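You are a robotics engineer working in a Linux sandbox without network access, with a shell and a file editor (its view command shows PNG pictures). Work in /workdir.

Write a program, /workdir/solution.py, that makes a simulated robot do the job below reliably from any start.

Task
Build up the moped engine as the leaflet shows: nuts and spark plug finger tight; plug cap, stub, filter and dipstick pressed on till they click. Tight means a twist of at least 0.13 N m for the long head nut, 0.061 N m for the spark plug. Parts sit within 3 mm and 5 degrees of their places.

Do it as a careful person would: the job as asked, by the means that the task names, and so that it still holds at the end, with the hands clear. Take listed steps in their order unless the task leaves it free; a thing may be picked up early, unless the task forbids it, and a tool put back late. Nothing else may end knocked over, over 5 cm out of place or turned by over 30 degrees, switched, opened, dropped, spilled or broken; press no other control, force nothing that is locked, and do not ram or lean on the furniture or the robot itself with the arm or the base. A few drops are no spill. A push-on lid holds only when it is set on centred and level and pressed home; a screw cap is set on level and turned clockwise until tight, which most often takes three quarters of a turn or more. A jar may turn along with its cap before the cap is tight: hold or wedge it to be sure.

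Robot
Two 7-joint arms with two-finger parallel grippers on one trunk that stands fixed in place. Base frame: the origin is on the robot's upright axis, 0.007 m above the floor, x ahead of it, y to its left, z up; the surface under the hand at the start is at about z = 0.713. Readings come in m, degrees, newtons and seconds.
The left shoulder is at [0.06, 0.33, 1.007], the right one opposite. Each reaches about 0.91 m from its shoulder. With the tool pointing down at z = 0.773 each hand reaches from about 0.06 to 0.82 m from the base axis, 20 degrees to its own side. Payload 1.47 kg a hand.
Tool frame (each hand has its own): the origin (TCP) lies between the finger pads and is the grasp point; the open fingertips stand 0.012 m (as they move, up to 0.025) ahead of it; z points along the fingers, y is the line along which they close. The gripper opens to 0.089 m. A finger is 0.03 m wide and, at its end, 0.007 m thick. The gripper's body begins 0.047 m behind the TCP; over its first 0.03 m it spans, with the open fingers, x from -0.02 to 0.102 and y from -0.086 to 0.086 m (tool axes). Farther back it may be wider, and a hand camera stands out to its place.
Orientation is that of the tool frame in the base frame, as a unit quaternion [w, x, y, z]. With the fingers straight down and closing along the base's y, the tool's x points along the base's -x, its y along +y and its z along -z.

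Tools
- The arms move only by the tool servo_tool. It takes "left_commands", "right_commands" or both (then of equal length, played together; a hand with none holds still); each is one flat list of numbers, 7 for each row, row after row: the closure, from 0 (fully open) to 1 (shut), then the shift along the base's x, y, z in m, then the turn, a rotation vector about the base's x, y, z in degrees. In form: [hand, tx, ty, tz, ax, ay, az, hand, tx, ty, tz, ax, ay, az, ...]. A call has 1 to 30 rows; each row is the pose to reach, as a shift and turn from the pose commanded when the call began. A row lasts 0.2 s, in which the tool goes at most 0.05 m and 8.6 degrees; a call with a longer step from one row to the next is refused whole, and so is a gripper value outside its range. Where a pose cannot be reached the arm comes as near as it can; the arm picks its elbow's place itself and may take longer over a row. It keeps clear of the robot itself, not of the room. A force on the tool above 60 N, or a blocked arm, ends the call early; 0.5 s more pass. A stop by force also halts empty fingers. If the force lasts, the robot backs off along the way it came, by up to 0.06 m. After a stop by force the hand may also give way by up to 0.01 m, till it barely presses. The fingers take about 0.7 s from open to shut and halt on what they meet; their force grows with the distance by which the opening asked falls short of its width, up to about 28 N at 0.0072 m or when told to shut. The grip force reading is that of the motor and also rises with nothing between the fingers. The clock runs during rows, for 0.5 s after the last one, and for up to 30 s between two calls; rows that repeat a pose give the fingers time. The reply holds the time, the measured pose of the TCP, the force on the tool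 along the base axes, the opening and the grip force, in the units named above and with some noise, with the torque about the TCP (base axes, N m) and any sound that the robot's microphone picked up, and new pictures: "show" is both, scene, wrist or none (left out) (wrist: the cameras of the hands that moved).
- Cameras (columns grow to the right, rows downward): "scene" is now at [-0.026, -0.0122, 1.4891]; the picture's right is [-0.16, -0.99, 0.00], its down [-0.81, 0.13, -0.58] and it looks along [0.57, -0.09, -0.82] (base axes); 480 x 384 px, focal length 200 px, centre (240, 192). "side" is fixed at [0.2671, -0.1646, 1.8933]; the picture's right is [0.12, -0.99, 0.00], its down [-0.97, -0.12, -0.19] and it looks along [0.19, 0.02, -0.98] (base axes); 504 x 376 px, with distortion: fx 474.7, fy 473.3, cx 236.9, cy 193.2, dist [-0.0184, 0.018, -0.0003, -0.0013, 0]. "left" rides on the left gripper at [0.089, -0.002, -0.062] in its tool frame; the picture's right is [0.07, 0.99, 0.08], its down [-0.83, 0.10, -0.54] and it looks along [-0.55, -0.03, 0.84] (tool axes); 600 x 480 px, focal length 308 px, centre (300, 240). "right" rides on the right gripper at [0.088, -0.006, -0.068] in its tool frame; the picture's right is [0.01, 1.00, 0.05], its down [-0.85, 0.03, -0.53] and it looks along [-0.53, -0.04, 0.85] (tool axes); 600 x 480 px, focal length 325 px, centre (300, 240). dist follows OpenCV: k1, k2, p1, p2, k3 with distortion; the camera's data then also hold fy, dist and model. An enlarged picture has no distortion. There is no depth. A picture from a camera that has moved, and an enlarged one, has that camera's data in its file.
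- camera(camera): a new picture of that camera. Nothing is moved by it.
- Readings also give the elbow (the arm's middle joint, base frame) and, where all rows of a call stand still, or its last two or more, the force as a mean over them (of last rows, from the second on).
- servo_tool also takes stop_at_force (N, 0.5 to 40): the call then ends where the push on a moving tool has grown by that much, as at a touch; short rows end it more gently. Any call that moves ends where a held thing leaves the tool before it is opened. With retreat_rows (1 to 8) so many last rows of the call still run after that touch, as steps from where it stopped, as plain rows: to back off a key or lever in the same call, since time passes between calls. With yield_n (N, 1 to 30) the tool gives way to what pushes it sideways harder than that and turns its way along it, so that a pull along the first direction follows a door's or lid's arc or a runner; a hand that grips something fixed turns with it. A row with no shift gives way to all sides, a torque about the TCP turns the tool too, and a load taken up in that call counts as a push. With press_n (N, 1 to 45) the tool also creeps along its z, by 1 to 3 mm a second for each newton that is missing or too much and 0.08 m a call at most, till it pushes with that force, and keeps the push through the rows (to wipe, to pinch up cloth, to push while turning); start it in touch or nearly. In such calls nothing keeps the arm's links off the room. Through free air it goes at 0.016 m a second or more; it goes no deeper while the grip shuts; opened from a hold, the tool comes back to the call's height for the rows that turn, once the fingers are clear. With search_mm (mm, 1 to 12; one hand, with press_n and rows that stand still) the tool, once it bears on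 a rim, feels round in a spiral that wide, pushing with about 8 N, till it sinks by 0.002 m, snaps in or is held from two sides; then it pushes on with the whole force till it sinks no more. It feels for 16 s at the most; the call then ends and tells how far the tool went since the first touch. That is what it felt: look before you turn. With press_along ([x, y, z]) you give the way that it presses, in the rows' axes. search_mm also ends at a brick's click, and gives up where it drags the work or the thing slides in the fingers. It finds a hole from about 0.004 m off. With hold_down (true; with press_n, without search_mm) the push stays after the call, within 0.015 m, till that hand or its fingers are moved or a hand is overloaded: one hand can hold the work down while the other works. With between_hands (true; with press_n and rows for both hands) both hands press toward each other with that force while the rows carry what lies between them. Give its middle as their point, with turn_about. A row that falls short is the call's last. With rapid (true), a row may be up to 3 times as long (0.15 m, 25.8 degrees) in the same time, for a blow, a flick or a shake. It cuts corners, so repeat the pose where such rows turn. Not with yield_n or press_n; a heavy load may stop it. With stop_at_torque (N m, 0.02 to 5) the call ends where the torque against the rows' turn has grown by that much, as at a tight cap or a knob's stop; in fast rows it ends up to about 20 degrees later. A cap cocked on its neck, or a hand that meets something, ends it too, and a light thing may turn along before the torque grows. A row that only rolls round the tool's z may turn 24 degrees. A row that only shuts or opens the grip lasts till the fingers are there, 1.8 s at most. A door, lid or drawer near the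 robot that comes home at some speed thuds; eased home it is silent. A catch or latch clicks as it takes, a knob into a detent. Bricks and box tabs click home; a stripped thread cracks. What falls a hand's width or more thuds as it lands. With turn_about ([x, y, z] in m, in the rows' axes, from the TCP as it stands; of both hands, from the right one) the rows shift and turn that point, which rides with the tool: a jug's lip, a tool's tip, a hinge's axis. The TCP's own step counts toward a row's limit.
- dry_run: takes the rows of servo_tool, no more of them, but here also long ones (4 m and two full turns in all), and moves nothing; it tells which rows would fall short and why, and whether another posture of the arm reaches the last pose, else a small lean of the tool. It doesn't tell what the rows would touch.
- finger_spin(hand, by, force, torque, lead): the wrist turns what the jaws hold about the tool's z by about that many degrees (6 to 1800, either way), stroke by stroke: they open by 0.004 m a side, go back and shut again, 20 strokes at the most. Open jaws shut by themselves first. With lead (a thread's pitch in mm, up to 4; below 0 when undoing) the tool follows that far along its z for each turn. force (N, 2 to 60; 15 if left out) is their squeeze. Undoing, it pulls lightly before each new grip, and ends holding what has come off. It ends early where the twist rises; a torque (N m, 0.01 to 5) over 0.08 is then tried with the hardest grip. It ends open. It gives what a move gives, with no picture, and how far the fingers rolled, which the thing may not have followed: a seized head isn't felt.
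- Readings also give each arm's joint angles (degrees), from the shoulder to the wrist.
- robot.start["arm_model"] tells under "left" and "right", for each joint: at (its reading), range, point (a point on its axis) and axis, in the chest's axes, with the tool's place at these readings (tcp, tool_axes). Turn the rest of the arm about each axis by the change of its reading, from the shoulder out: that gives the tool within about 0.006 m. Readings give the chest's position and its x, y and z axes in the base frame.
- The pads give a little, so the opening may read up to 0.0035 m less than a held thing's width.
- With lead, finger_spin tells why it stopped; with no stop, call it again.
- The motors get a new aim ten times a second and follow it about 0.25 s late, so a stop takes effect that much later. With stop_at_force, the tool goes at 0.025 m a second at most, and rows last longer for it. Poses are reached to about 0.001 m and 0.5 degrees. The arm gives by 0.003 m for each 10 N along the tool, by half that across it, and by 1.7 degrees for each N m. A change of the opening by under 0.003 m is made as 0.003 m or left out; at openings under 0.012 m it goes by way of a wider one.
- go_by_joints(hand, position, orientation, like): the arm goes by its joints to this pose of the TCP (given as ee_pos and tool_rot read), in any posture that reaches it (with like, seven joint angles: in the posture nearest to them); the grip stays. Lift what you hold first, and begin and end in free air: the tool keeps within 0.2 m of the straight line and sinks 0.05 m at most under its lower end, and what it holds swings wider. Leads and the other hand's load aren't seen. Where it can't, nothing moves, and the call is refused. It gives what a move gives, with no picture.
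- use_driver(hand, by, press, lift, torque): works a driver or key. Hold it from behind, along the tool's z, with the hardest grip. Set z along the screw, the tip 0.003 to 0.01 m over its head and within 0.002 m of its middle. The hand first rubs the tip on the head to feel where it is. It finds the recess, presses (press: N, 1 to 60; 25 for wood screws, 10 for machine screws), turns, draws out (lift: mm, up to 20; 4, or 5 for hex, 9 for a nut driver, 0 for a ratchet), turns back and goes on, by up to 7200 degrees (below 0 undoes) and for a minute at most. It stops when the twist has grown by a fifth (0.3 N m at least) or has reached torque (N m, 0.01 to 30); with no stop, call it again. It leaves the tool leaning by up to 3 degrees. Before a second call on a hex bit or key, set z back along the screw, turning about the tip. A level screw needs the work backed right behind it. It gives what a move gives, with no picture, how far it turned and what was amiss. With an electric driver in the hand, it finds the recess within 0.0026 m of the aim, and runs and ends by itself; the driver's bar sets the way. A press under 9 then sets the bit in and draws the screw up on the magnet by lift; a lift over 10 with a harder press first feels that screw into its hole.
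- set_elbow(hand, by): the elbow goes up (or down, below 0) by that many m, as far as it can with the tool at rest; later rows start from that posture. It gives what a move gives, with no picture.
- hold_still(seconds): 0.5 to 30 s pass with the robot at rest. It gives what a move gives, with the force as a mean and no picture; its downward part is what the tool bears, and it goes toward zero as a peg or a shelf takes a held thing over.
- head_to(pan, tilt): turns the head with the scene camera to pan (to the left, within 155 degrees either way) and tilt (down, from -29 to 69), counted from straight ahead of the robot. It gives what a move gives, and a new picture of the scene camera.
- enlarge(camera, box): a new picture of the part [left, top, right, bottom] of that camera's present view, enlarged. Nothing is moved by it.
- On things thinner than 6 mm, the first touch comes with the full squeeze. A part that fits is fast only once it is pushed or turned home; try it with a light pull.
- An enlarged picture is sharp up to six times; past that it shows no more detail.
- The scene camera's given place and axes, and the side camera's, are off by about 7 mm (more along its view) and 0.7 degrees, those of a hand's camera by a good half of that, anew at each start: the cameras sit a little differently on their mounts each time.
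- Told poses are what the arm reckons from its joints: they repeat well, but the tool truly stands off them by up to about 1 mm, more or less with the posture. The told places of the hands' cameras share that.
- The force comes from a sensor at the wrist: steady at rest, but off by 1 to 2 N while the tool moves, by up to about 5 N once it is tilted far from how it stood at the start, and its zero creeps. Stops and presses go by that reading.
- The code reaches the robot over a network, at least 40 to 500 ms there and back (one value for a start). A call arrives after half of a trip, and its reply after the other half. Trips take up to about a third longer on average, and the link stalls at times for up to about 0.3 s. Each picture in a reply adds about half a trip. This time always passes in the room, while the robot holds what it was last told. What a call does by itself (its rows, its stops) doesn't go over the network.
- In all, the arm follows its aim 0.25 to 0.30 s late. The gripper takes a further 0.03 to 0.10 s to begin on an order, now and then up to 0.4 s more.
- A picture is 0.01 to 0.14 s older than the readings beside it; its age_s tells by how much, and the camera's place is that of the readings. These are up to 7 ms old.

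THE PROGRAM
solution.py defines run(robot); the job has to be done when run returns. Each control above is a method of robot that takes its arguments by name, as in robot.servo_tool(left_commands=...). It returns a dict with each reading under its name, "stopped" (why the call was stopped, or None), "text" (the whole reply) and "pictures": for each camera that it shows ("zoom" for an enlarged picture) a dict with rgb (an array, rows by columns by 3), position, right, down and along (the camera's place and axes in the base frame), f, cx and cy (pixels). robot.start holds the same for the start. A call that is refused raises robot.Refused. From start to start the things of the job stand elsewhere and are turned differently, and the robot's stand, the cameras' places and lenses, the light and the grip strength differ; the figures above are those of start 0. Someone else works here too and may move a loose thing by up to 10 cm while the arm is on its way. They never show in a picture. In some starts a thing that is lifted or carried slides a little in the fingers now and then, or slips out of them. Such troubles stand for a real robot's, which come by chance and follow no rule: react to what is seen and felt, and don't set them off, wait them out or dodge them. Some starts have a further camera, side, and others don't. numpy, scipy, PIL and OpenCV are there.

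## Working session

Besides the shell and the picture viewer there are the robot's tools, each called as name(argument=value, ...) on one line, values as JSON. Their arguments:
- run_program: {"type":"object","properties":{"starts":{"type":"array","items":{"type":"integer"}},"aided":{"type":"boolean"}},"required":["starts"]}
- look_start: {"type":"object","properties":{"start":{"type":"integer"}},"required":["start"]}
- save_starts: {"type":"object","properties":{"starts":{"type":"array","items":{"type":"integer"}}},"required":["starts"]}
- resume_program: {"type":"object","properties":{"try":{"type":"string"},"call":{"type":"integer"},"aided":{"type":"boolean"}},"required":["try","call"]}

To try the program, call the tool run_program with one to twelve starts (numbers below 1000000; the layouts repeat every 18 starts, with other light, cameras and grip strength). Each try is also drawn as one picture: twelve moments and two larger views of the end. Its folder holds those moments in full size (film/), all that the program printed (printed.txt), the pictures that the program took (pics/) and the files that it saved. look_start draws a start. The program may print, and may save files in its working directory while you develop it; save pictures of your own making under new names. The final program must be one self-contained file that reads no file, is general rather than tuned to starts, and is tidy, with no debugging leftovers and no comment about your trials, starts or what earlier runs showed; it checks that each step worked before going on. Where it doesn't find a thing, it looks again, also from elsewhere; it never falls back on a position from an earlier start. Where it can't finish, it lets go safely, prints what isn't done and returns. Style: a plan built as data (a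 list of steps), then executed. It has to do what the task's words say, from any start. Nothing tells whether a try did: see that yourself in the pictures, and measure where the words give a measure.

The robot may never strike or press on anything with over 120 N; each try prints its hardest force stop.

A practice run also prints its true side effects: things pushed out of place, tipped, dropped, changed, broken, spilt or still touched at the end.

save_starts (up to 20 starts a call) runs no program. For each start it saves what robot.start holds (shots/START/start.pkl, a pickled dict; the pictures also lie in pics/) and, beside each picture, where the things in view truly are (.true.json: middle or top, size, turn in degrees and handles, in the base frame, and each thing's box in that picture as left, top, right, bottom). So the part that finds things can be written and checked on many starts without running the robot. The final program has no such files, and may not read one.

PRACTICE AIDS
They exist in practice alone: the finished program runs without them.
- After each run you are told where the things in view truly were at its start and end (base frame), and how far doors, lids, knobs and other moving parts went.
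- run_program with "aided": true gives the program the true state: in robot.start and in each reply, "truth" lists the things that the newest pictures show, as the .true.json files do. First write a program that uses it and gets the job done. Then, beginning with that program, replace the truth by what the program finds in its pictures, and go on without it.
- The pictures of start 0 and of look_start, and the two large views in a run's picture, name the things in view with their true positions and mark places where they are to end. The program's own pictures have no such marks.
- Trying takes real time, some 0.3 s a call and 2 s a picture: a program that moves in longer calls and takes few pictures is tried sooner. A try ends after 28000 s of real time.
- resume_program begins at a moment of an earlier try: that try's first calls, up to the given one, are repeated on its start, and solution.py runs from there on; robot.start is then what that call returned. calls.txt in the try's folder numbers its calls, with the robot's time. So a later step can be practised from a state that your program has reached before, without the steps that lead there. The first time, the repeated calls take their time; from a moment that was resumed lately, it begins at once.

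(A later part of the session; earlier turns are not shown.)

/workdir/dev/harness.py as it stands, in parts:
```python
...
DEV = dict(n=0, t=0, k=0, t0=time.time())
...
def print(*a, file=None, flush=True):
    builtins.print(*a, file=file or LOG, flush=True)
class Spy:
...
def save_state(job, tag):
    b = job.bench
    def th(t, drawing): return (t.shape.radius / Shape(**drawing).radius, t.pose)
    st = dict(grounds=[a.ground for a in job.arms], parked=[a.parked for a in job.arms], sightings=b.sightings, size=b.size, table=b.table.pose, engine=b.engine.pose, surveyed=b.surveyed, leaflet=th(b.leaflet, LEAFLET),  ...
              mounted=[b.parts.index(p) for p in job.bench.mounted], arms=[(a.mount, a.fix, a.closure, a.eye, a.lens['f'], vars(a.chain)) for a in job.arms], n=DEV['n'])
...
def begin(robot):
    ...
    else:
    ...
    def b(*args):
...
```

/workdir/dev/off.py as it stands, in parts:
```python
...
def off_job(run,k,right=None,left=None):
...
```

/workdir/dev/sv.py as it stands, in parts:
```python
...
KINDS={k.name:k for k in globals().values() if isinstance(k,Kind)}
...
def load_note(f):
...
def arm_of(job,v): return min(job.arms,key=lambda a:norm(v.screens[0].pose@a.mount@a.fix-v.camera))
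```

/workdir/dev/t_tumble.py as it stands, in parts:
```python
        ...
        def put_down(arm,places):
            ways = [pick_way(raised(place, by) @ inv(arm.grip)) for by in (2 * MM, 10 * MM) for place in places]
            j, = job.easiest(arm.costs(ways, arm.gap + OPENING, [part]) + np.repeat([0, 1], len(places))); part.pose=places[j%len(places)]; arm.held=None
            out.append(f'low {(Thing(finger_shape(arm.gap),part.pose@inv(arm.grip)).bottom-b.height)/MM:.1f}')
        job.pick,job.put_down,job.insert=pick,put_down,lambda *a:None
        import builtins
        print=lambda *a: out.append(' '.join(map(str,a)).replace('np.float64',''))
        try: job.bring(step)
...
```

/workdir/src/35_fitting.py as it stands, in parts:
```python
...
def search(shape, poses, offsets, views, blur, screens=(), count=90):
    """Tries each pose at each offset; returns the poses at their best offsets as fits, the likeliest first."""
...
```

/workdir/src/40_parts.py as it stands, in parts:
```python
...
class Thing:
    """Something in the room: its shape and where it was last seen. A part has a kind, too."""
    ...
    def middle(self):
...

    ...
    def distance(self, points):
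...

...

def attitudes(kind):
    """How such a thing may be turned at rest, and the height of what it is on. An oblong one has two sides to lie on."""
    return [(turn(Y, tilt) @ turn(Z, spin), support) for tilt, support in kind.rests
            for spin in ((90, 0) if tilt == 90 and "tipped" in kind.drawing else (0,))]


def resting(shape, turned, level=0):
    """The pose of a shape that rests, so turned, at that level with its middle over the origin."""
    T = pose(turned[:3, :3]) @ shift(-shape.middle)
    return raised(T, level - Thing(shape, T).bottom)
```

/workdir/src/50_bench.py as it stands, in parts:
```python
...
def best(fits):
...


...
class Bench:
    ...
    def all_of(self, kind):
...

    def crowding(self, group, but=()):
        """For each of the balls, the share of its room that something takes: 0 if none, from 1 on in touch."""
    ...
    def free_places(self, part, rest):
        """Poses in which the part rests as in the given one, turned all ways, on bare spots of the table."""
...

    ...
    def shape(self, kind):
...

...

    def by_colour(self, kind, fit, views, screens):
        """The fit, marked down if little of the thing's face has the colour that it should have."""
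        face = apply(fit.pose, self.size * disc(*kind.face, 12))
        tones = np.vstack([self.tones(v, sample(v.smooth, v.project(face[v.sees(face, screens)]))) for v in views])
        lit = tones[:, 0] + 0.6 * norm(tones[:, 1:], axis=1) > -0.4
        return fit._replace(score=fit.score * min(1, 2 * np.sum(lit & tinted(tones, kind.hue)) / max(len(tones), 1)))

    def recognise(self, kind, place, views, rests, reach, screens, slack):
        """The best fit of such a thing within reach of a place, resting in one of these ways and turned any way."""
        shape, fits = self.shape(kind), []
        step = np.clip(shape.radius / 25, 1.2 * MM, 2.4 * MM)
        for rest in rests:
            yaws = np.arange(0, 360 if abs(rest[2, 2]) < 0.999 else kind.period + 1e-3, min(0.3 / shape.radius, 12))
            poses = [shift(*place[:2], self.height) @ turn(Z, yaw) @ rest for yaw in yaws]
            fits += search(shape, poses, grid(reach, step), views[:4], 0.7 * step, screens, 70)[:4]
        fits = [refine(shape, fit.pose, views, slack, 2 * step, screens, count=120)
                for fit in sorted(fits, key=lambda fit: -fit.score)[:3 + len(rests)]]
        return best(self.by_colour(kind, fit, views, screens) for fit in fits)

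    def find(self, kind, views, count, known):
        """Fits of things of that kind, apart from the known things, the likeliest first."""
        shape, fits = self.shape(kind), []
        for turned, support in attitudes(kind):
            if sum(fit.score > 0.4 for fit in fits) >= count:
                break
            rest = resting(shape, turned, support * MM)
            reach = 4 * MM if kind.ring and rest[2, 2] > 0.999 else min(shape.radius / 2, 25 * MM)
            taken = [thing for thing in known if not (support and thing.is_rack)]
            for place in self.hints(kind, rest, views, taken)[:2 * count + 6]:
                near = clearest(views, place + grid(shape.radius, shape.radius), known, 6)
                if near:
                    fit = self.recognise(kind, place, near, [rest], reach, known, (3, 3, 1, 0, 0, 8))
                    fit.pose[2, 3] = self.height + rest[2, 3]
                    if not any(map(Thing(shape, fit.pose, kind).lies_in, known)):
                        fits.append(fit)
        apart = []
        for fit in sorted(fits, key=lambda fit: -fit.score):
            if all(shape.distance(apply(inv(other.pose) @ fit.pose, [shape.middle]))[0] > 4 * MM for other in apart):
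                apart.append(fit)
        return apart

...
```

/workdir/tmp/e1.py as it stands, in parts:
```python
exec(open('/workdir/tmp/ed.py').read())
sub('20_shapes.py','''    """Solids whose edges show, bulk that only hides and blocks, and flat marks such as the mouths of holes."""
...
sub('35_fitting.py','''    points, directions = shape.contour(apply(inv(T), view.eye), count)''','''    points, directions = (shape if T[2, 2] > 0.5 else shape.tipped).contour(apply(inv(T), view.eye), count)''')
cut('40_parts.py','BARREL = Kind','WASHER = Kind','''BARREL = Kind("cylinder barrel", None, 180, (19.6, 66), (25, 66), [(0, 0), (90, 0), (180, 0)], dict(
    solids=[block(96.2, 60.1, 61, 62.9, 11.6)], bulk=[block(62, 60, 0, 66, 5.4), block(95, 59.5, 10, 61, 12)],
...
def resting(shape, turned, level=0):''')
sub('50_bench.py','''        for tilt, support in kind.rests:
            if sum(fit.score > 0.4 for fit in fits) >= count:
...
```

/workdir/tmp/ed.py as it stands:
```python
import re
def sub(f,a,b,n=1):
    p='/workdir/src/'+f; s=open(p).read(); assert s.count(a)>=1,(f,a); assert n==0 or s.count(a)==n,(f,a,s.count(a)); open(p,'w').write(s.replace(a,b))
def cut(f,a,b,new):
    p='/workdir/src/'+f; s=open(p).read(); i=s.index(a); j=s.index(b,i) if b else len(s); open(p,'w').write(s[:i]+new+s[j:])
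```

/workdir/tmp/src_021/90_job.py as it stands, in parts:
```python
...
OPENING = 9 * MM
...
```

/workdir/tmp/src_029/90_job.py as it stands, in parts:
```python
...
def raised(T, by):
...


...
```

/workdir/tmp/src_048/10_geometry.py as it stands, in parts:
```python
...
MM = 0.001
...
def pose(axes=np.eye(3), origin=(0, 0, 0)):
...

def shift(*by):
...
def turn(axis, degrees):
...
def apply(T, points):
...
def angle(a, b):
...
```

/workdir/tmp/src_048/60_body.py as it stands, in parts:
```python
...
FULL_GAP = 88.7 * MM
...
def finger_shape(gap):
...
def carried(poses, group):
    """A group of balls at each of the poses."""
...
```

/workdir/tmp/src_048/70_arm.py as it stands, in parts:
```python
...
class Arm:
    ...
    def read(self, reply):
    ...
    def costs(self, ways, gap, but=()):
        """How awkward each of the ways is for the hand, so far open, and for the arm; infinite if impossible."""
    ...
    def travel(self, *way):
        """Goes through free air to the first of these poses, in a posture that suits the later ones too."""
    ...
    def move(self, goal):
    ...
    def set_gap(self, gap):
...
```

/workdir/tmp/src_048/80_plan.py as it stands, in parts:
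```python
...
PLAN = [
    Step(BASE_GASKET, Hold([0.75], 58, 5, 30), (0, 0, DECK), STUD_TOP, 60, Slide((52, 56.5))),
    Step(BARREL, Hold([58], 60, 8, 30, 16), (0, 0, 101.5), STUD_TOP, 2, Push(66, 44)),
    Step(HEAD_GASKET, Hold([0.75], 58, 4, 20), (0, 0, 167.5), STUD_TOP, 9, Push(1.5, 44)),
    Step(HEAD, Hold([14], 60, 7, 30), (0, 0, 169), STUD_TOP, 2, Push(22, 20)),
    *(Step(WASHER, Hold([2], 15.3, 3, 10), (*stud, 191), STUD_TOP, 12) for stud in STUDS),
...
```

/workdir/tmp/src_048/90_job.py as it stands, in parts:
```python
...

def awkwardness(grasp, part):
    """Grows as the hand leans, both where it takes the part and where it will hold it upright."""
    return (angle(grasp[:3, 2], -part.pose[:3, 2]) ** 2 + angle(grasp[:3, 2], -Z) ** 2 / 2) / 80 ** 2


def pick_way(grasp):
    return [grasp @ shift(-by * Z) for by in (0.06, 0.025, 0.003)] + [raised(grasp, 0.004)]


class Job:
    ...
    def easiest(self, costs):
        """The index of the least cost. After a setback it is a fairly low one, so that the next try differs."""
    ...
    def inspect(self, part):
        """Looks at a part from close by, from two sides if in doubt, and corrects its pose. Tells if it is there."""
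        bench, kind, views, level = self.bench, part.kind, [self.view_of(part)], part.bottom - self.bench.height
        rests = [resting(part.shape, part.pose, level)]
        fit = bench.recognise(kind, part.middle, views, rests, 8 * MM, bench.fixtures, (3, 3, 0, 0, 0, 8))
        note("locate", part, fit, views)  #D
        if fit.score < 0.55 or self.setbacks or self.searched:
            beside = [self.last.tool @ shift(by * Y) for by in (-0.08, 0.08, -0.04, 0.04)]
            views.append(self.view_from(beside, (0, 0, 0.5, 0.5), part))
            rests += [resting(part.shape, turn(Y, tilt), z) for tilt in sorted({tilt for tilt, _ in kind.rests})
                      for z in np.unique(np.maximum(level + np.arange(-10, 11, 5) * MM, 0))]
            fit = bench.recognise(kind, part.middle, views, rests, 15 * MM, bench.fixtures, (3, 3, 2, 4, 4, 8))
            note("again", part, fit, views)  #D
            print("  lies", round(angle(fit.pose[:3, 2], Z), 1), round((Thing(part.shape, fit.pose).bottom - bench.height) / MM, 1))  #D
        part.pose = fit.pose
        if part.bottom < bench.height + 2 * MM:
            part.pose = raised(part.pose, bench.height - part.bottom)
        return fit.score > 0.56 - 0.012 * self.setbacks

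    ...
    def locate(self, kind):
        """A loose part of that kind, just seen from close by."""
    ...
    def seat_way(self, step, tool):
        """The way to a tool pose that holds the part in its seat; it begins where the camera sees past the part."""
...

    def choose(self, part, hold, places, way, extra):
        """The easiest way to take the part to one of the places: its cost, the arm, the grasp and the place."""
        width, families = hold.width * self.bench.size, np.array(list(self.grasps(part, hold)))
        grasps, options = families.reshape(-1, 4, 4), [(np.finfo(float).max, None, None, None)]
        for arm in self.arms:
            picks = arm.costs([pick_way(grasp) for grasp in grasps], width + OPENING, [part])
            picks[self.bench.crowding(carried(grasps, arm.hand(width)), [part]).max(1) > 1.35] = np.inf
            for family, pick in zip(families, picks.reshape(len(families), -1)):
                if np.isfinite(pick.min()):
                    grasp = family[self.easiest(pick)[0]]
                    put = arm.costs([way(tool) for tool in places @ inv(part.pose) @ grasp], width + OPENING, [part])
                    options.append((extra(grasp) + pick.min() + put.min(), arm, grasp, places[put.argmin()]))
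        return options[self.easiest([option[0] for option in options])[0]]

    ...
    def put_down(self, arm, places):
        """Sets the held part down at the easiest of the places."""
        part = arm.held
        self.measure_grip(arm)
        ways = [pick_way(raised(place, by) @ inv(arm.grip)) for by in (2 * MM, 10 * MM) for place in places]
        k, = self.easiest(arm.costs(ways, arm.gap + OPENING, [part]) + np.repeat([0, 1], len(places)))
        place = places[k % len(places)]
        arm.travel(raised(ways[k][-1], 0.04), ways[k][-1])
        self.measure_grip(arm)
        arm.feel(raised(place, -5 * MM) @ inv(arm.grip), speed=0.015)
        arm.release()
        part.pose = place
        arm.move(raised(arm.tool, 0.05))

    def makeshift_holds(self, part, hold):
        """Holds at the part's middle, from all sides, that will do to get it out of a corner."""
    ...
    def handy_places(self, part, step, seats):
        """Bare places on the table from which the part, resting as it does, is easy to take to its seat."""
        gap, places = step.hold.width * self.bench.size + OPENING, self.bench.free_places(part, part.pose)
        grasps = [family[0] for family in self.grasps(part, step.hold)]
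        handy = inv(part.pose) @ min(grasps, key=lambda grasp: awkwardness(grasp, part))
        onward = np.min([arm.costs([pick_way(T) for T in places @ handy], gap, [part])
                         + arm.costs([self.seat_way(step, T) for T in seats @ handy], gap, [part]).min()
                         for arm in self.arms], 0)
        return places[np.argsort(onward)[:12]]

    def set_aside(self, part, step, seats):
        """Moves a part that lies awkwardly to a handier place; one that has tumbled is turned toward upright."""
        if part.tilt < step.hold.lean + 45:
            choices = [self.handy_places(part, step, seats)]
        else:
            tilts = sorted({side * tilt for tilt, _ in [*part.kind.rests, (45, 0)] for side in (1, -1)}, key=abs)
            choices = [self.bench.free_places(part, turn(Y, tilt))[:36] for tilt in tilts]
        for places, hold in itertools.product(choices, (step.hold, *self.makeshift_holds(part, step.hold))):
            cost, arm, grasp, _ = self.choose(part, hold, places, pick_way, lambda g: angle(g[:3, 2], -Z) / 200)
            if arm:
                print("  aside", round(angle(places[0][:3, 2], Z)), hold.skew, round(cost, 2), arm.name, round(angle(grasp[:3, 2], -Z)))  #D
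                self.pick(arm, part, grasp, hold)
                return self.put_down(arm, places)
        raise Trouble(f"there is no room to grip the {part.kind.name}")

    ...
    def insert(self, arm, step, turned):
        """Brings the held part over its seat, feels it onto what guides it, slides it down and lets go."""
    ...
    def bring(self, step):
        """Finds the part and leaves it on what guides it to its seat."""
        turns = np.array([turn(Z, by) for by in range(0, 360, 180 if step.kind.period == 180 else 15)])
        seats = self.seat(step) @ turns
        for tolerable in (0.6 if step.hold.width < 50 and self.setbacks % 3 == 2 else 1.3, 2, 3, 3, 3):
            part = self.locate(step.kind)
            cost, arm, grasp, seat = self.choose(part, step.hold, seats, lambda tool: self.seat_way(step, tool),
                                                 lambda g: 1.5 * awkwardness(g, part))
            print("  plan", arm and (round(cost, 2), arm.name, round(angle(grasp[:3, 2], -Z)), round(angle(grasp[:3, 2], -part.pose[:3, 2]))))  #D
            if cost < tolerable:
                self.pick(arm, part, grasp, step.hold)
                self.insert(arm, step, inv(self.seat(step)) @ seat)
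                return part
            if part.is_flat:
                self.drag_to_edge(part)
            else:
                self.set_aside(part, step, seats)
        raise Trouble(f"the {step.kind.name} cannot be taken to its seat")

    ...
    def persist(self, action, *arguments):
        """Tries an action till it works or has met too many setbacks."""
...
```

View /workdir/tmp/a.png

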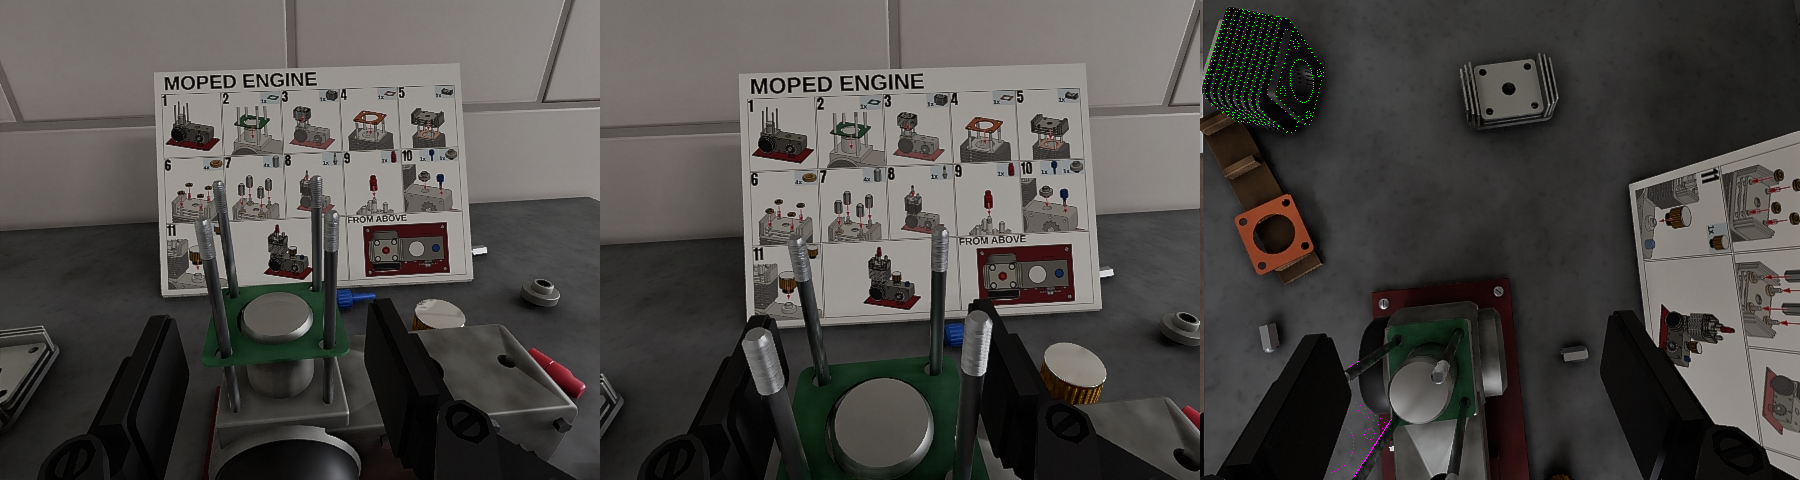

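```bash
cd /workdir && cat > tmp/e2.py <<'EOF'
exec(open('/workdir/tmp/ed.py').read())
cut('40_parts.py','def attitudes(kind)','def resting(','''def attitudes(kind, tilt):
    """The ways that such a thing may rest at this tilt: an oblong one may lie on its side or stand on its end."""
    return [turn(Y, tilt) @ turn(Z, spin) for spin in ((90, 0) if tilt == 90 and "tipped" in kind.drawing else (0,))]


''')
sub('50_bench.py','''        for turned, support in attitudes(kind):
''','''        for turned, support in [(turned, level) for tilt, level in kind.rests for turned in attitudes(kind, tilt)]:
''')
sub('90_job.py','''            rests += [resting(part.shape, turn(Y, tilt), z) for tilt in sorted({tilt for tilt, _ in kind.rests})
                      for z in np.unique(np.maximum(level + np.arange(-10, 11, 5) * MM, 0))]
            fit = bench.recognise(kind, part.middle, views, rests, 15 * MM, bench.fixtures, (3, 3, 2, 4, 4, 8))
''','''            levels = np.unique(np.maximum(level + np.arange(-10, 11, 5) * MM, 0))
            rests += [resting(part.shape, turned, z) for tilt in sorted({tilt for tilt, _ in kind.rests})
                      for turned in attitudes(kind, tilt) for z in levels]
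            reach = max(15 * MM, part.shape.radius / 2)
            fit = bench.recognise(kind, part.middle, views, rests, reach, bench.fixtures, (3, 3, 2, 4, 4, 8))
''')
sub('90_job.py','''            picks[self.bench.crowding(carried(grasps, arm.hand(width)), [part]).max(1) > 1.35] = np.inf
''','''            picks[self.bench.crowding(carried(grasps, arm.hand(width)), [part]).max(1) > 1.35] = np.inf
            picks[[(part.distance(hand[:, :3]) < hand[:, 3] - 2 * MM).any()
                   for hand in carried(grasps, arm.hand(width + OPENING))]] = np.inf
''')
sub('90_job.py','''        part.pose = place
        arm.move(raised(arm.tool, 0.05))
''','''        part.pose = place
        arm.move(pick_way(arm.tool)[0])
''')
sub('90_job.py','''            tilts = sorted({side * tilt for tilt, _ in [*part.kind.rests, (45, 0)] for side in (1, -1)}, key=abs)
            choices = [self.bench.free_places(part, turn(Y, tilt))[:36] for tilt in tilts]
''','''            tilts = sorted({side * tilt for tilt, _ in part.kind.rests for side in (1, -1)}, key=abs)
            rests = [turn(Y, tilt) for tilt in tilts]
            if part.is_squat and part.tilt < 110:
                rests.insert(1, turn(np.cross(part.pose[:3, 2], Z), part.tilt - 45) @ part.pose)
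            choices = [self.bench.free_places(part, rest)[:36] for rest in rests]
''')
EOF
python tmp/e2.py; cat > dev/t_up.py <<'EOF'
"""are upright barrels and heads ever taken for tipped ones?"""
exec(open('/workdir/dev/sv.py').read())
import itertools
for run in sorted(glob.glob('/workdir/runs/03[3-9]_*'))[int(sys.argv[1])::2]:
    if not os.path.exists(run+'/state_0.pkl'): continue
    job=off_job(run.split('/')[-1],0); b=job.bench
    N=[f for f in sorted(glob.glob(run+'/n*.pkl')) if re.search('locate|again|hover',f)][:14]
    D=[load_note(f) for f in N]
    for k,d in enumerate(D):
        if d['kind'] not in ('cylinder barrel','cylinder head') or d['fit'][1]<0.5: continue
        if d['tag']=='again': views=d['V']
        elif d['tag']=='locate': views=d['V']
        else: continue
        kind=KINDS[d['kind']]; shape=b.shape(kind)
        for v in views: v.ground=arm_of(job,v).ground
        out=[]; t=time.time()
        for tilts in ((0,),(90,180)):
            rests=[resting(shape,T,z) for tilt in tilts for T in attitudes(kind,tilt) for z in (0,.005,.01)]
            f=b.recognise(kind,apply(d['fit'][0],shape.middle),views,rests,shape.radius/2,b.fixtures,(3,3,2,4,4,8))
            out.append((round(float(f.score),2),f.pose[2,:3].round(1).tolist(),round(float(Thing(shape,f.pose).bottom-b.height)/MM)))
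        print(run[-12:],d['tag'],kind.name[9:],out,round(time.time()-t),'BAD' if out[1][0]>out[0][0]-0.05 else '',flush=True)
EOF
(OMP_NUM_THREADS=1 timeout 500 python dev/t_up.py 0 > tmp/up0.txt &  OMP_NUM_THREADS=1 timeout 500 python dev/t_up.py 1 > tmp/up1.txt; wait); cat tmp/up0.txt tmp/up1.txt | wc -l; grep -c BAD tmp/up?.txt; head -12 tmp/up0.txt; grep -h BAD tmp/up?.txt | head -20
```

```text
46
tmp/up0.txt:1
tmp/up1.txt:4
/035_start72 locate barrel [(0.96, [0.0, 0.0, 1.0], 0), (0.68, [-0.0, 0.1, -1.0], 0)] 1 
/035_start72 locate head [(0.9, [0.0, -0.0, 1.0], 0), (0.43, [-1.0, -0.0, -0.0], 1)] 1 
/035_start75 locate barrel [(0.96, [0.0, 0.0, 1.0], 1), (0.69, [0.0, 0.0, -1.0], -2)] 1 
/035_start75 locate barrel [(0.95, [0.0, -0.0, 1.0], 1), (0.44, [0.0, -0.0, -1.0], -2)] 1 
/035_start75 again barrel [(0.94, [-0.0, -0.0, 1.0], 0), (0.4, [0.0, -0.0, -1.0], 0)] 2 
/035_start75 locate head [(0.88, [0.0, 0.0, 1.0], -1), (0.8, [0.0, -0.1, -1.0], -8)] 1 
/035_start77 locate barrel [(0.93, [-0.0, 0.0, 1.0], 1), (0.67, [-0.1, 0.0, -1.0], -1)] 1 
/035_start82 locate barrel [(0.94, [-0.0, 0.0, 1.0], 1), (0.68, [0.0, 0.0, -1.0], 0)] 1 
/035_start82 locate head [(0.89, [0.0, 0.0, 1.0], 0), (0.75, [-0.1, -0.0, -1.0], -9)] 1 
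/035_start89 locate barrel [(0.96, [-0.0, -0.0, 1.0], 0), (0.56, [0.0, 0.0, -1.0], 0)] 1 
/035_start89 locate head [(0.88, [0.0, -0.0, 1.0], 0), (0.48, [-1.0, -0.0, -0.0], 5)] 1 
038_start103 locate barrel [(0.92, [0.0, -0.0, 1.0], 1), (0.56, [0.0, 0.1, -1.0], 1)] 1 
/038_start92 locate head [(0.89, [0.0, 0.0, 1.0], 0), (0.85, [0.0, -0.0, -1.0], -9)] 1 BAD
/035_start73 locate head [(0.89, [0.0, -0.0, 1.0], 0), (0.85, [0.0, -0.0, -1.0], -9)] 1 BAD
/035_start81 locate head [(0.88, [-0.0, 0.0, 1.0], 0), (0.86, [0.1, 0.0, -1.0], -11)] 1 BAD
038_start101 locate head [(0.87, [-0.0, 0.1, 1.0], 1), (0.87, [0.1, 0.0, -1.0], -9)] 1 BAD
/038_start96 locate head [(0.9, [0.0, -0.0, 1.0], 0), (0.88, [0.1, 0.0, -1.0], -10)] 1 BAD
```

```bash
cd /workdir && cat runs/03[0-9]_*/log.txt | grep -A1 -E "_again (0\.[6-9])" | grep lies | awk '{print int($3)}' | sort -n | uniq -c | tr '\n' ';'; cat > tmp/e3.py <<'EOF'
exec(open('/workdir/tmp/ed.py').read())
sub('50_bench.py','''        return best(self.by_colour(kind, fit, views, screens) for fit in fits)
''','''        return best(self.by_colour(kind, self.by_level(shape, fit), views, screens) for fit in fits)
''')
sub('50_bench.py','''    def by_colour(self''','''    def by_level(self, shape, fit):
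        """The fit, marked down if the thing would be sunk in the table."""
        sunk = self.height - Thing(shape, fit.pose).bottom
        return fit._replace(score=fit.score * np.interp(sunk / MM, (3, 12), (1, 0.5)))

    def by_colour(self''')
EOF
python tmp/e3.py
cat > tmp/t2.py <<'EOF'
"""offline: can barrel and head be got from each rest to its seat?"""
exec(open('/workdir/dev/sv.py').read())
rng=np.random.default_rng(1)
for run in sys.argv[2:]:
  for k in eval(sys.argv[1]):
    step=PLAN[k]
    for T in [T for tilt in sorted({t for t,_ in step.kind.rests}) for T in attitudes(step.kind,tilt)]:
        job=off_job(run,k); b=job.bench
        L=[p for p in b.all_of(step.kind) if p not in b.mounted]
        if not L: continue
        part=L[0]; t=time.time()
        part.pose=rng.choice(b.free_places(part,T)); out=[]
        job.locate=lambda kind: part
        def pick(arm,part,grasp,hold): arm.gap=hold.width*b.size; arm.held,arm.grip=part,inv(grasp)@part.pose
        def put_down(arm,places):
            ways = [pick_way(raised(place, by) @ inv(arm.grip)) for by in (2 * MM, 10 * MM) for place in places]
            j, = job.easiest(arm.costs(ways, arm.gap + OPENING, [part]) + np.repeat([0, 1], len(places))); part.pose=places[j%len(places)]; arm.held=None
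            out.append(f'low {(Thing(finger_shape(arm.gap),part.pose@inv(arm.grip)).bottom-b.height)/MM:.1f}')
            if abs(part.tilt-45)<1: part.pose=shift(*part.middle[:2],b.height)@resting(part.shape,turn(np.cross(part.pose[:3,2],Z),45)@part.pose)
        job.pick,job.put_down,job.insert=pick,put_down,lambda *a:None
        import builtins
        print=lambda *a: out.append(' '.join(map(str,a)).replace('np.float64','').strip())
        try: job.bring(step)
        except Trouble as e: out.append(str(e))
        builtins.print(step.kind.name,T[2,:3].round(1),'; '.join(out),round(time.time()-t),flush=True)
EOF
(OMP_NUM_THREADS=1 python tmp/t2.py "(1,3)" 038_start98 038_start96 > tmp/o1.txt & OMP_NUM_THREADS=1 python tmp/t2.py "(7,11,12,13,14,15,16)" 038_start98 > tmp/o2.txt; wait); cat tmp/o1.txt tmp/o2.txt
```

```text
      8 -1;     72 0;      7 1;      2 4;      6 6;      5 14;      2 82;      1 83;      2 228;cylinder barrel [0. 0. 1.] plan ((0.44), 'right', 20, 20) 0
cylinder barrel [-0.  1.  0.] plan None; aside 90 90 0.57 left 42; low 35.4; plan ((2.47), 'left', 0, 90); aside 90 0 0.38 left 10; low 41.0; plan ((1.49), 'left', 42, 48) 8
cylinder barrel [-1.  0.  0.] plan ((1.11), 'left', 54, 36) 1
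cylinder barrel [-0.  0. -1.] plan None; aside 90 0 0.54 left 42; low 35.4; plan ((2.15), 'left', 10, 80); aside 0 0 0.88 left 10; low 43.8; plan ((0.18), 'left', 10, 10) 8
cylinder head [0. 0. 1.] plan ((0.1), 'left', 0, 0) 0
cylinder head [-0.  1.  0.] plan None; aside 45 90 0.16 left 0; low 11.7; plan ((0.1), 'left', 0, 0) 7
cylinder head [-1.  0.  0.] plan ((0.96), 'left', 54, 36) 1
cylinder head [-0.  0. -1.] plan None; aside 90 0 1.16 left 10; low 33.4; plan ((1.37), 'left', 30, 60) 3
cylinder barrel [0. 0. 1.] plan ((0.26), 'left', 10, 10) 1
cylinder barrel [-0.  1.  0.] plan None; aside 90 90 0.54 left 54; low 37.2; plan ((1.58), 'left', 20, 70) 4
cylinder barrel [-1.  0.  0.] plan ((3.13), 'left', 10, 100); aside 90 0 0.33 left 20; low 41.1; plan ((2.24), 'left', 0, 90); aside 90 0 0.18 left 10; low 41.1; plan ((1.72), 'left', 20, 70) 12
cylinder barrel [-0.  0. -1.] plan None; aside 90 0 0.71 left 10; low 33.6; plan ((2.16), 'left', 10, 80); aside 0 0 0.94 left 10; low 43.8; plan ((0.16), 'left', 0, 0) 4
cylinder head [0. 0. 1.] plan ((0.1), 'left', 0, 0) 1
cylinder head [-0.  1.  0.] plan None; aside 45 90 0.17 left 0; low 11.7; plan ((0.1), 'left', 0, 0) 7
cylinder head [-1.  0.  0.] plan ((1.0), 'left', 54, 36) 1
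cylinder head [-0.  0. -1.] plan None; aside 90 0 0.44 left 20; low 29.3; plan ((1.01), 'left', 42, 48) 5
washer [0. 0. 1.] plan ((0.13), 'left', 0, 0) 1
washer [-1.  0.  0.] plan None; aside 45 0 0.5 right 20; low 2.2; plan ((0.22), 'right', 10, 10) 7
head nut [0. 0. 1.] plan ((0.17), 'right', 10, 10) 5
head nut [-1.  0.  0.] plan ((1.0), 'left', 42, 48) 4
spark plug [0. 0. 1.] plan ((0.08), 'left', 0, 0) 7
spark plug [-1.   0.  -0.1] plan ((1.53), 'right', 30, 65); aside 95 0 0.17 right 0; low 0.8; plan ((1.05), 'left', 54, 41) 10
plug cap [0. 0. 1.] plan ((0.29), 'right', 10, 10) 7
plug cap [-1.  0.  0.] plan ((0.88), 'left', 54, 36) 2
plug cap [-0.  0. -1.] plan None; aside 90 0 0.92 left 54; low -1.6; plan ((1.74), 'left', 20, 70) 16
intake stub [0. 0. 1.] plan ((0.16), 'left', 10, 10) 2
intake stub [-0.6  0.   0.8] plan ((1.11), 'right', 10, 30) 1
intake stub [-1.  0.  0.] plan None; aside 40 0 0.18 right 0; low 3.1; plan ((0.42), 'right', 30, 10) 12
intake stub [-0.7  0.  -0.7] plan None; aside 40 0 0.86 right 54; low 4.5; plan ((0.34), 'left', 30, 10) 11
intake stub [-0.  0. -1.] plan None; aside 90 0 0.58 right 54; low -0.6; plan None; aside 0 0 0.54 right 54; low 4.4; plan ((0.17), 'right', 10, 10) 26
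dipstick [0. 0. 1.] plan ((0.11), 'left', 0, 0) 6
dipstick [-1.  0.  0.] plan ((1.76), 'left', 10, 80); aside 90 0 0.58 left 20; low 2.6; plan ((0.9), 'right', 54, 36) 9
dipstick [-0.  0. -1.] plan None; aside 90 0 0.72 right 54; low -1.2; plan ((1.55), 'left', 42, 48) 13
air filter [0. 0. 1.] plan ((0.16), 'left', 10, 10) 2
air filter [-1.  0.  0.] plan ((0.9), 'right', 54, 36) 3
air filter [-0.  0. -1.] plan None; aside 90 0 1.0 left 20; low 5.2; plan ((0.92), 'right', 54, 36) 8
```

```bash
cd /workdir && cat > tmp/e4.py <<'EOF'
exec(open('/workdir/tmp/ed.py').read())
cut('90_job.py','    def set_aside(','                print("  aside"','''    def set_aside(self, part, step, seats):
        """Moves a part that lies awkwardly to a handier place; one that has tumbled is turned toward upright."""
        rests = [part.pose]
        if part.tilt > step.hold.lean + 45:
            tilts = sorted({side * tilt for tilt, _ in part.kind.rests for side in (1, -1)}, key=abs)
            rests = [turn(Y, tilt) for tilt in tilts]
            if part.is_squat and part.tilt < 110:
                rests.insert(1, turn(np.cross(part.pose[:3, 2], Z), part.tilt - 45) @ part.pose)
        choices = [self.handy_places(part, step, seats) if angle(rest[2, :3], part.pose[2, :3]) < 8
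                   else self.bench.free_places(part, rest)[:36] for rest in rests]
        for places, hold in itertools.product(choices, (step.hold, *self.makeshift_holds(part, step.hold))):
            cost, arm, grasp, _ = self.choose(part, hold, places, pick_way, 0.6)
            if arm:
''')
cut('90_job.py','def awkwardness(','def pick_way','''def awkwardness(grasp, part, place):
    """Grows as the hand leans, both where it takes the part and where it puts it."""
    return (angle((place @ inv(part.pose) @ grasp)[:3, 2], -Z) ** 2 + angle(grasp[:3, 2], -Z) ** 2 / 2) / 80 ** 2


''')
sub('90_job.py','def choose(self, part, hold, places, way, extra):','def choose(self, part, hold, places, way, lean_cost):')
sub('90_job.py','''                    options.append((extra(grasp) + pick.min() + put.min(), arm, grasp, places[put.argmin()]))
''','''                    cost = lean_cost * awkwardness(grasp, part, places[0]) + pick.min() + put.min()
                    options.append((cost, arm, grasp, places[put.argmin()]))
''')
sub('90_job.py','awkwardness(grasp, part))\n        onward','awkwardness(grasp, part, seats[0]))\n        onward')
sub('90_job.py','''lambda tool: self.seat_way(step, tool),
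                                                 lambda g: 1.5 * awkwardness(g, part))''','''lambda tool: self.seat_way(step, tool), 1.5)''')
EOF
python tmp/e4.py; (OMP_NUM_THREADS=1 python tmp/t2.py "(1,3)" 038_start98 038_start96 > tmp/o1.txt & OMP_NUM_THREADS=1 python tmp/t2.py "(7,11,12,13,14,15,16)" 038_start98 > tmp/o2.txt; wait); cat tmp/o1.txt tmp/o2.txt | grep aside
cat > dev/m_tip.py <<'EOF'
def tr(tag, n):
    T = {t['name']: t for t in DEV.get('truth') or []}
    if n in T: print('      TRUE', tag, T[n]['centre'], T[n].get('tilt'))
def tip(job, step, rest):
    part = job.locate(step.kind); b = job.bench
    for R in (rest, rest @ turn(Z, 180)):
        places = b.free_places(part, R)[:48]
        for hold in job.makeshift_holds(part, step.hold):
            cost, arm, grasp, _ = job.choose(part, hold, places, pick_way, 0.6)
            if arm:
                print('  TIP', R[2, :3].round(1), hold.skew); job.pick(arm, part, grasp, hold); return job.put_down(arm, places)
    print('  CANNOT TIP')
def drop(job, step, rng):
    part = job.locate(step.kind); b = job.bench
    places = b.free_places(part, part.pose)[:12]
    cost, arm, grasp, place = job.choose(part, step.hold, places, pick_way, 0.6)
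    job.pick(arm, part, grasp, step.hold)
    ways = [[raised(p @ turn(X, by), 0.08) @ inv(arm.grip)] for p in places for by in (62, -62)]
    arm.travel(*ways[arm.costs(ways, arm.gap, [part]).argmin()]); arm.held = None; arm.set_gap(FULL_GAP); arm.move(arm.tool @ shift(-0.05 * Z))
    part.pose = raised(part.pose, b.height - part.bottom); print('  DROPPED')
def run(robot):
    job = begin(robot); rng = np.random.default_rng(int(robot.start['left_ee_pos'][0] * 1e4)); b = job.bench
    for k in range(4):
        step = PLAN[k]
        print(f"STEP {k} {step.kind.name} call {DEV['n']} t {DEV['t']} real {time.time() - DEV['t0']:.0f}", flush=True)
        try:
            if k % 2:
                mode = rng.integers(4); print('MODE', mode)
                if mode == 3 or (mode == 1 and k == 3): job.persist(drop, job, step, rng)
                else:
                    job.persist(tip, job, step, turn(Y, 90))
                    if mode: job.persist(tip, job, step, turn(Y, 180) if mode == 2 else turn(Y, 90) @ turn(Z, 90))
                print('TIPPED', DEV['n']); save_state(job, f't{k}')
            job.persist(job.fit, step)
        except Trouble as ex: print('TROUBLE', ex); return
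        except Exception: print('CRASH', traceback.format_exc()); return
        save_state(job, k + 1)
    print('DONE')
EOF
python dev/build.py dev/m_tip.py
```

```text
cylinder barrel [-0.  1.  0.] plan None; aside 90 90 0.63 left 54; low 28.9; plan ((2.47), 'left', 0, 90); aside 90 0 0.36 left 10; low 41.0; plan ((0.94), 'left', 54, 36) 9
cylinder barrel [-0.  0. -1.] plan None; aside 90 0 0.61 left 54; low 37.2; plan ((2.15), 'left', 10, 80); aside 0 0 1.44 left 10; low 43.8; plan ((0.18), 'left', 10, 10) 11
cylinder head [-0.  1.  0.] plan None; aside 45 90 0.35 left 0; low 11.7; plan ((0.1), 'left', 0, 0) 7
cylinder head [-0.  0. -1.] plan None; aside 90 0 1.72 left 10; low 33.4; plan ((1.37), 'left', 30, 60) 5
cylinder barrel [-0.  1.  0.] plan None; aside 90 90 0.53 left 54; low 37.2; plan ((1.58), 'left', 20, 70) 4
cylinder barrel [-1.  0.  0.] plan ((3.13), 'left', 10, 100); aside 90 0 0.32 left 20; low 41.1; plan ((0.9), 'left', 54, 36) 5
cylinder barrel [-0.  0. -1.] plan None; aside 90 0 1.26 left 10; low 33.6; plan ((2.16), 'left', 10, 80); aside 0 0 1.49 left 10; low 43.8; plan ((0.16), 'left', 0, 0) 7
cylinder head [-0.  1.  0.] plan None; aside 45 90 0.36 left 0; low 11.7; plan ((0.1), 'left', 0, 0) 7
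cylinder head [-0.  0. -1.] plan None; aside 90 0 0.73 left 30; low 27.1; plan ((1.01), 'left', 42, 48) 7
washer [-1.  0.  0.] plan None; aside 45 0 0.81 right 20; low 2.2; plan ((0.22), 'right', 10, 10) 8
spark plug [-1.   0.  -0.1] plan ((1.53), 'right', 30, 65); aside 95 0 0.17 right 0; low 0.8; plan ((1.05), 'left', 54, 41) 11
plug cap [-0.  0. -1.] plan None; aside 90 0 0.91 left 54; low -1.6; plan ((1.74), 'left', 20, 70) 18
intake stub [-1.  0.  0.] plan None; aside 40 0 0.29 right 20; low 3.3; plan ((0.42), 'right', 30, 10) 13
intake stub [-0.7  0.  -0.7] plan None; aside 40 0 0.87 right 54; low 4.5; plan ((0.34), 'left', 30, 10) 12
intake stub [-0.  0. -1.] plan None; aside 90 0 0.56 right 54; low -0.6; plan None; aside 0 0 0.52 right 54; low 4.4; plan ((0.17), 'right', 10, 10) 29
dipstick [-1.  0.  0.] plan ((1.76), 'left', 10, 80); aside 90 0 0.54 left 20; low 2.6; plan ((0.9), 'right', 54, 36) 9
dipstick [-0.  0. -1.] plan None; aside 90 0 0.71 right 54; low -1.2; plan ((1.55), 'left', 42, 48) 15
air filter [-0.  0. -1.] plan None; aside 90 0 1.38 left 20; low 5.2; plan ((0.92), 'right', 54, 36) 10
```

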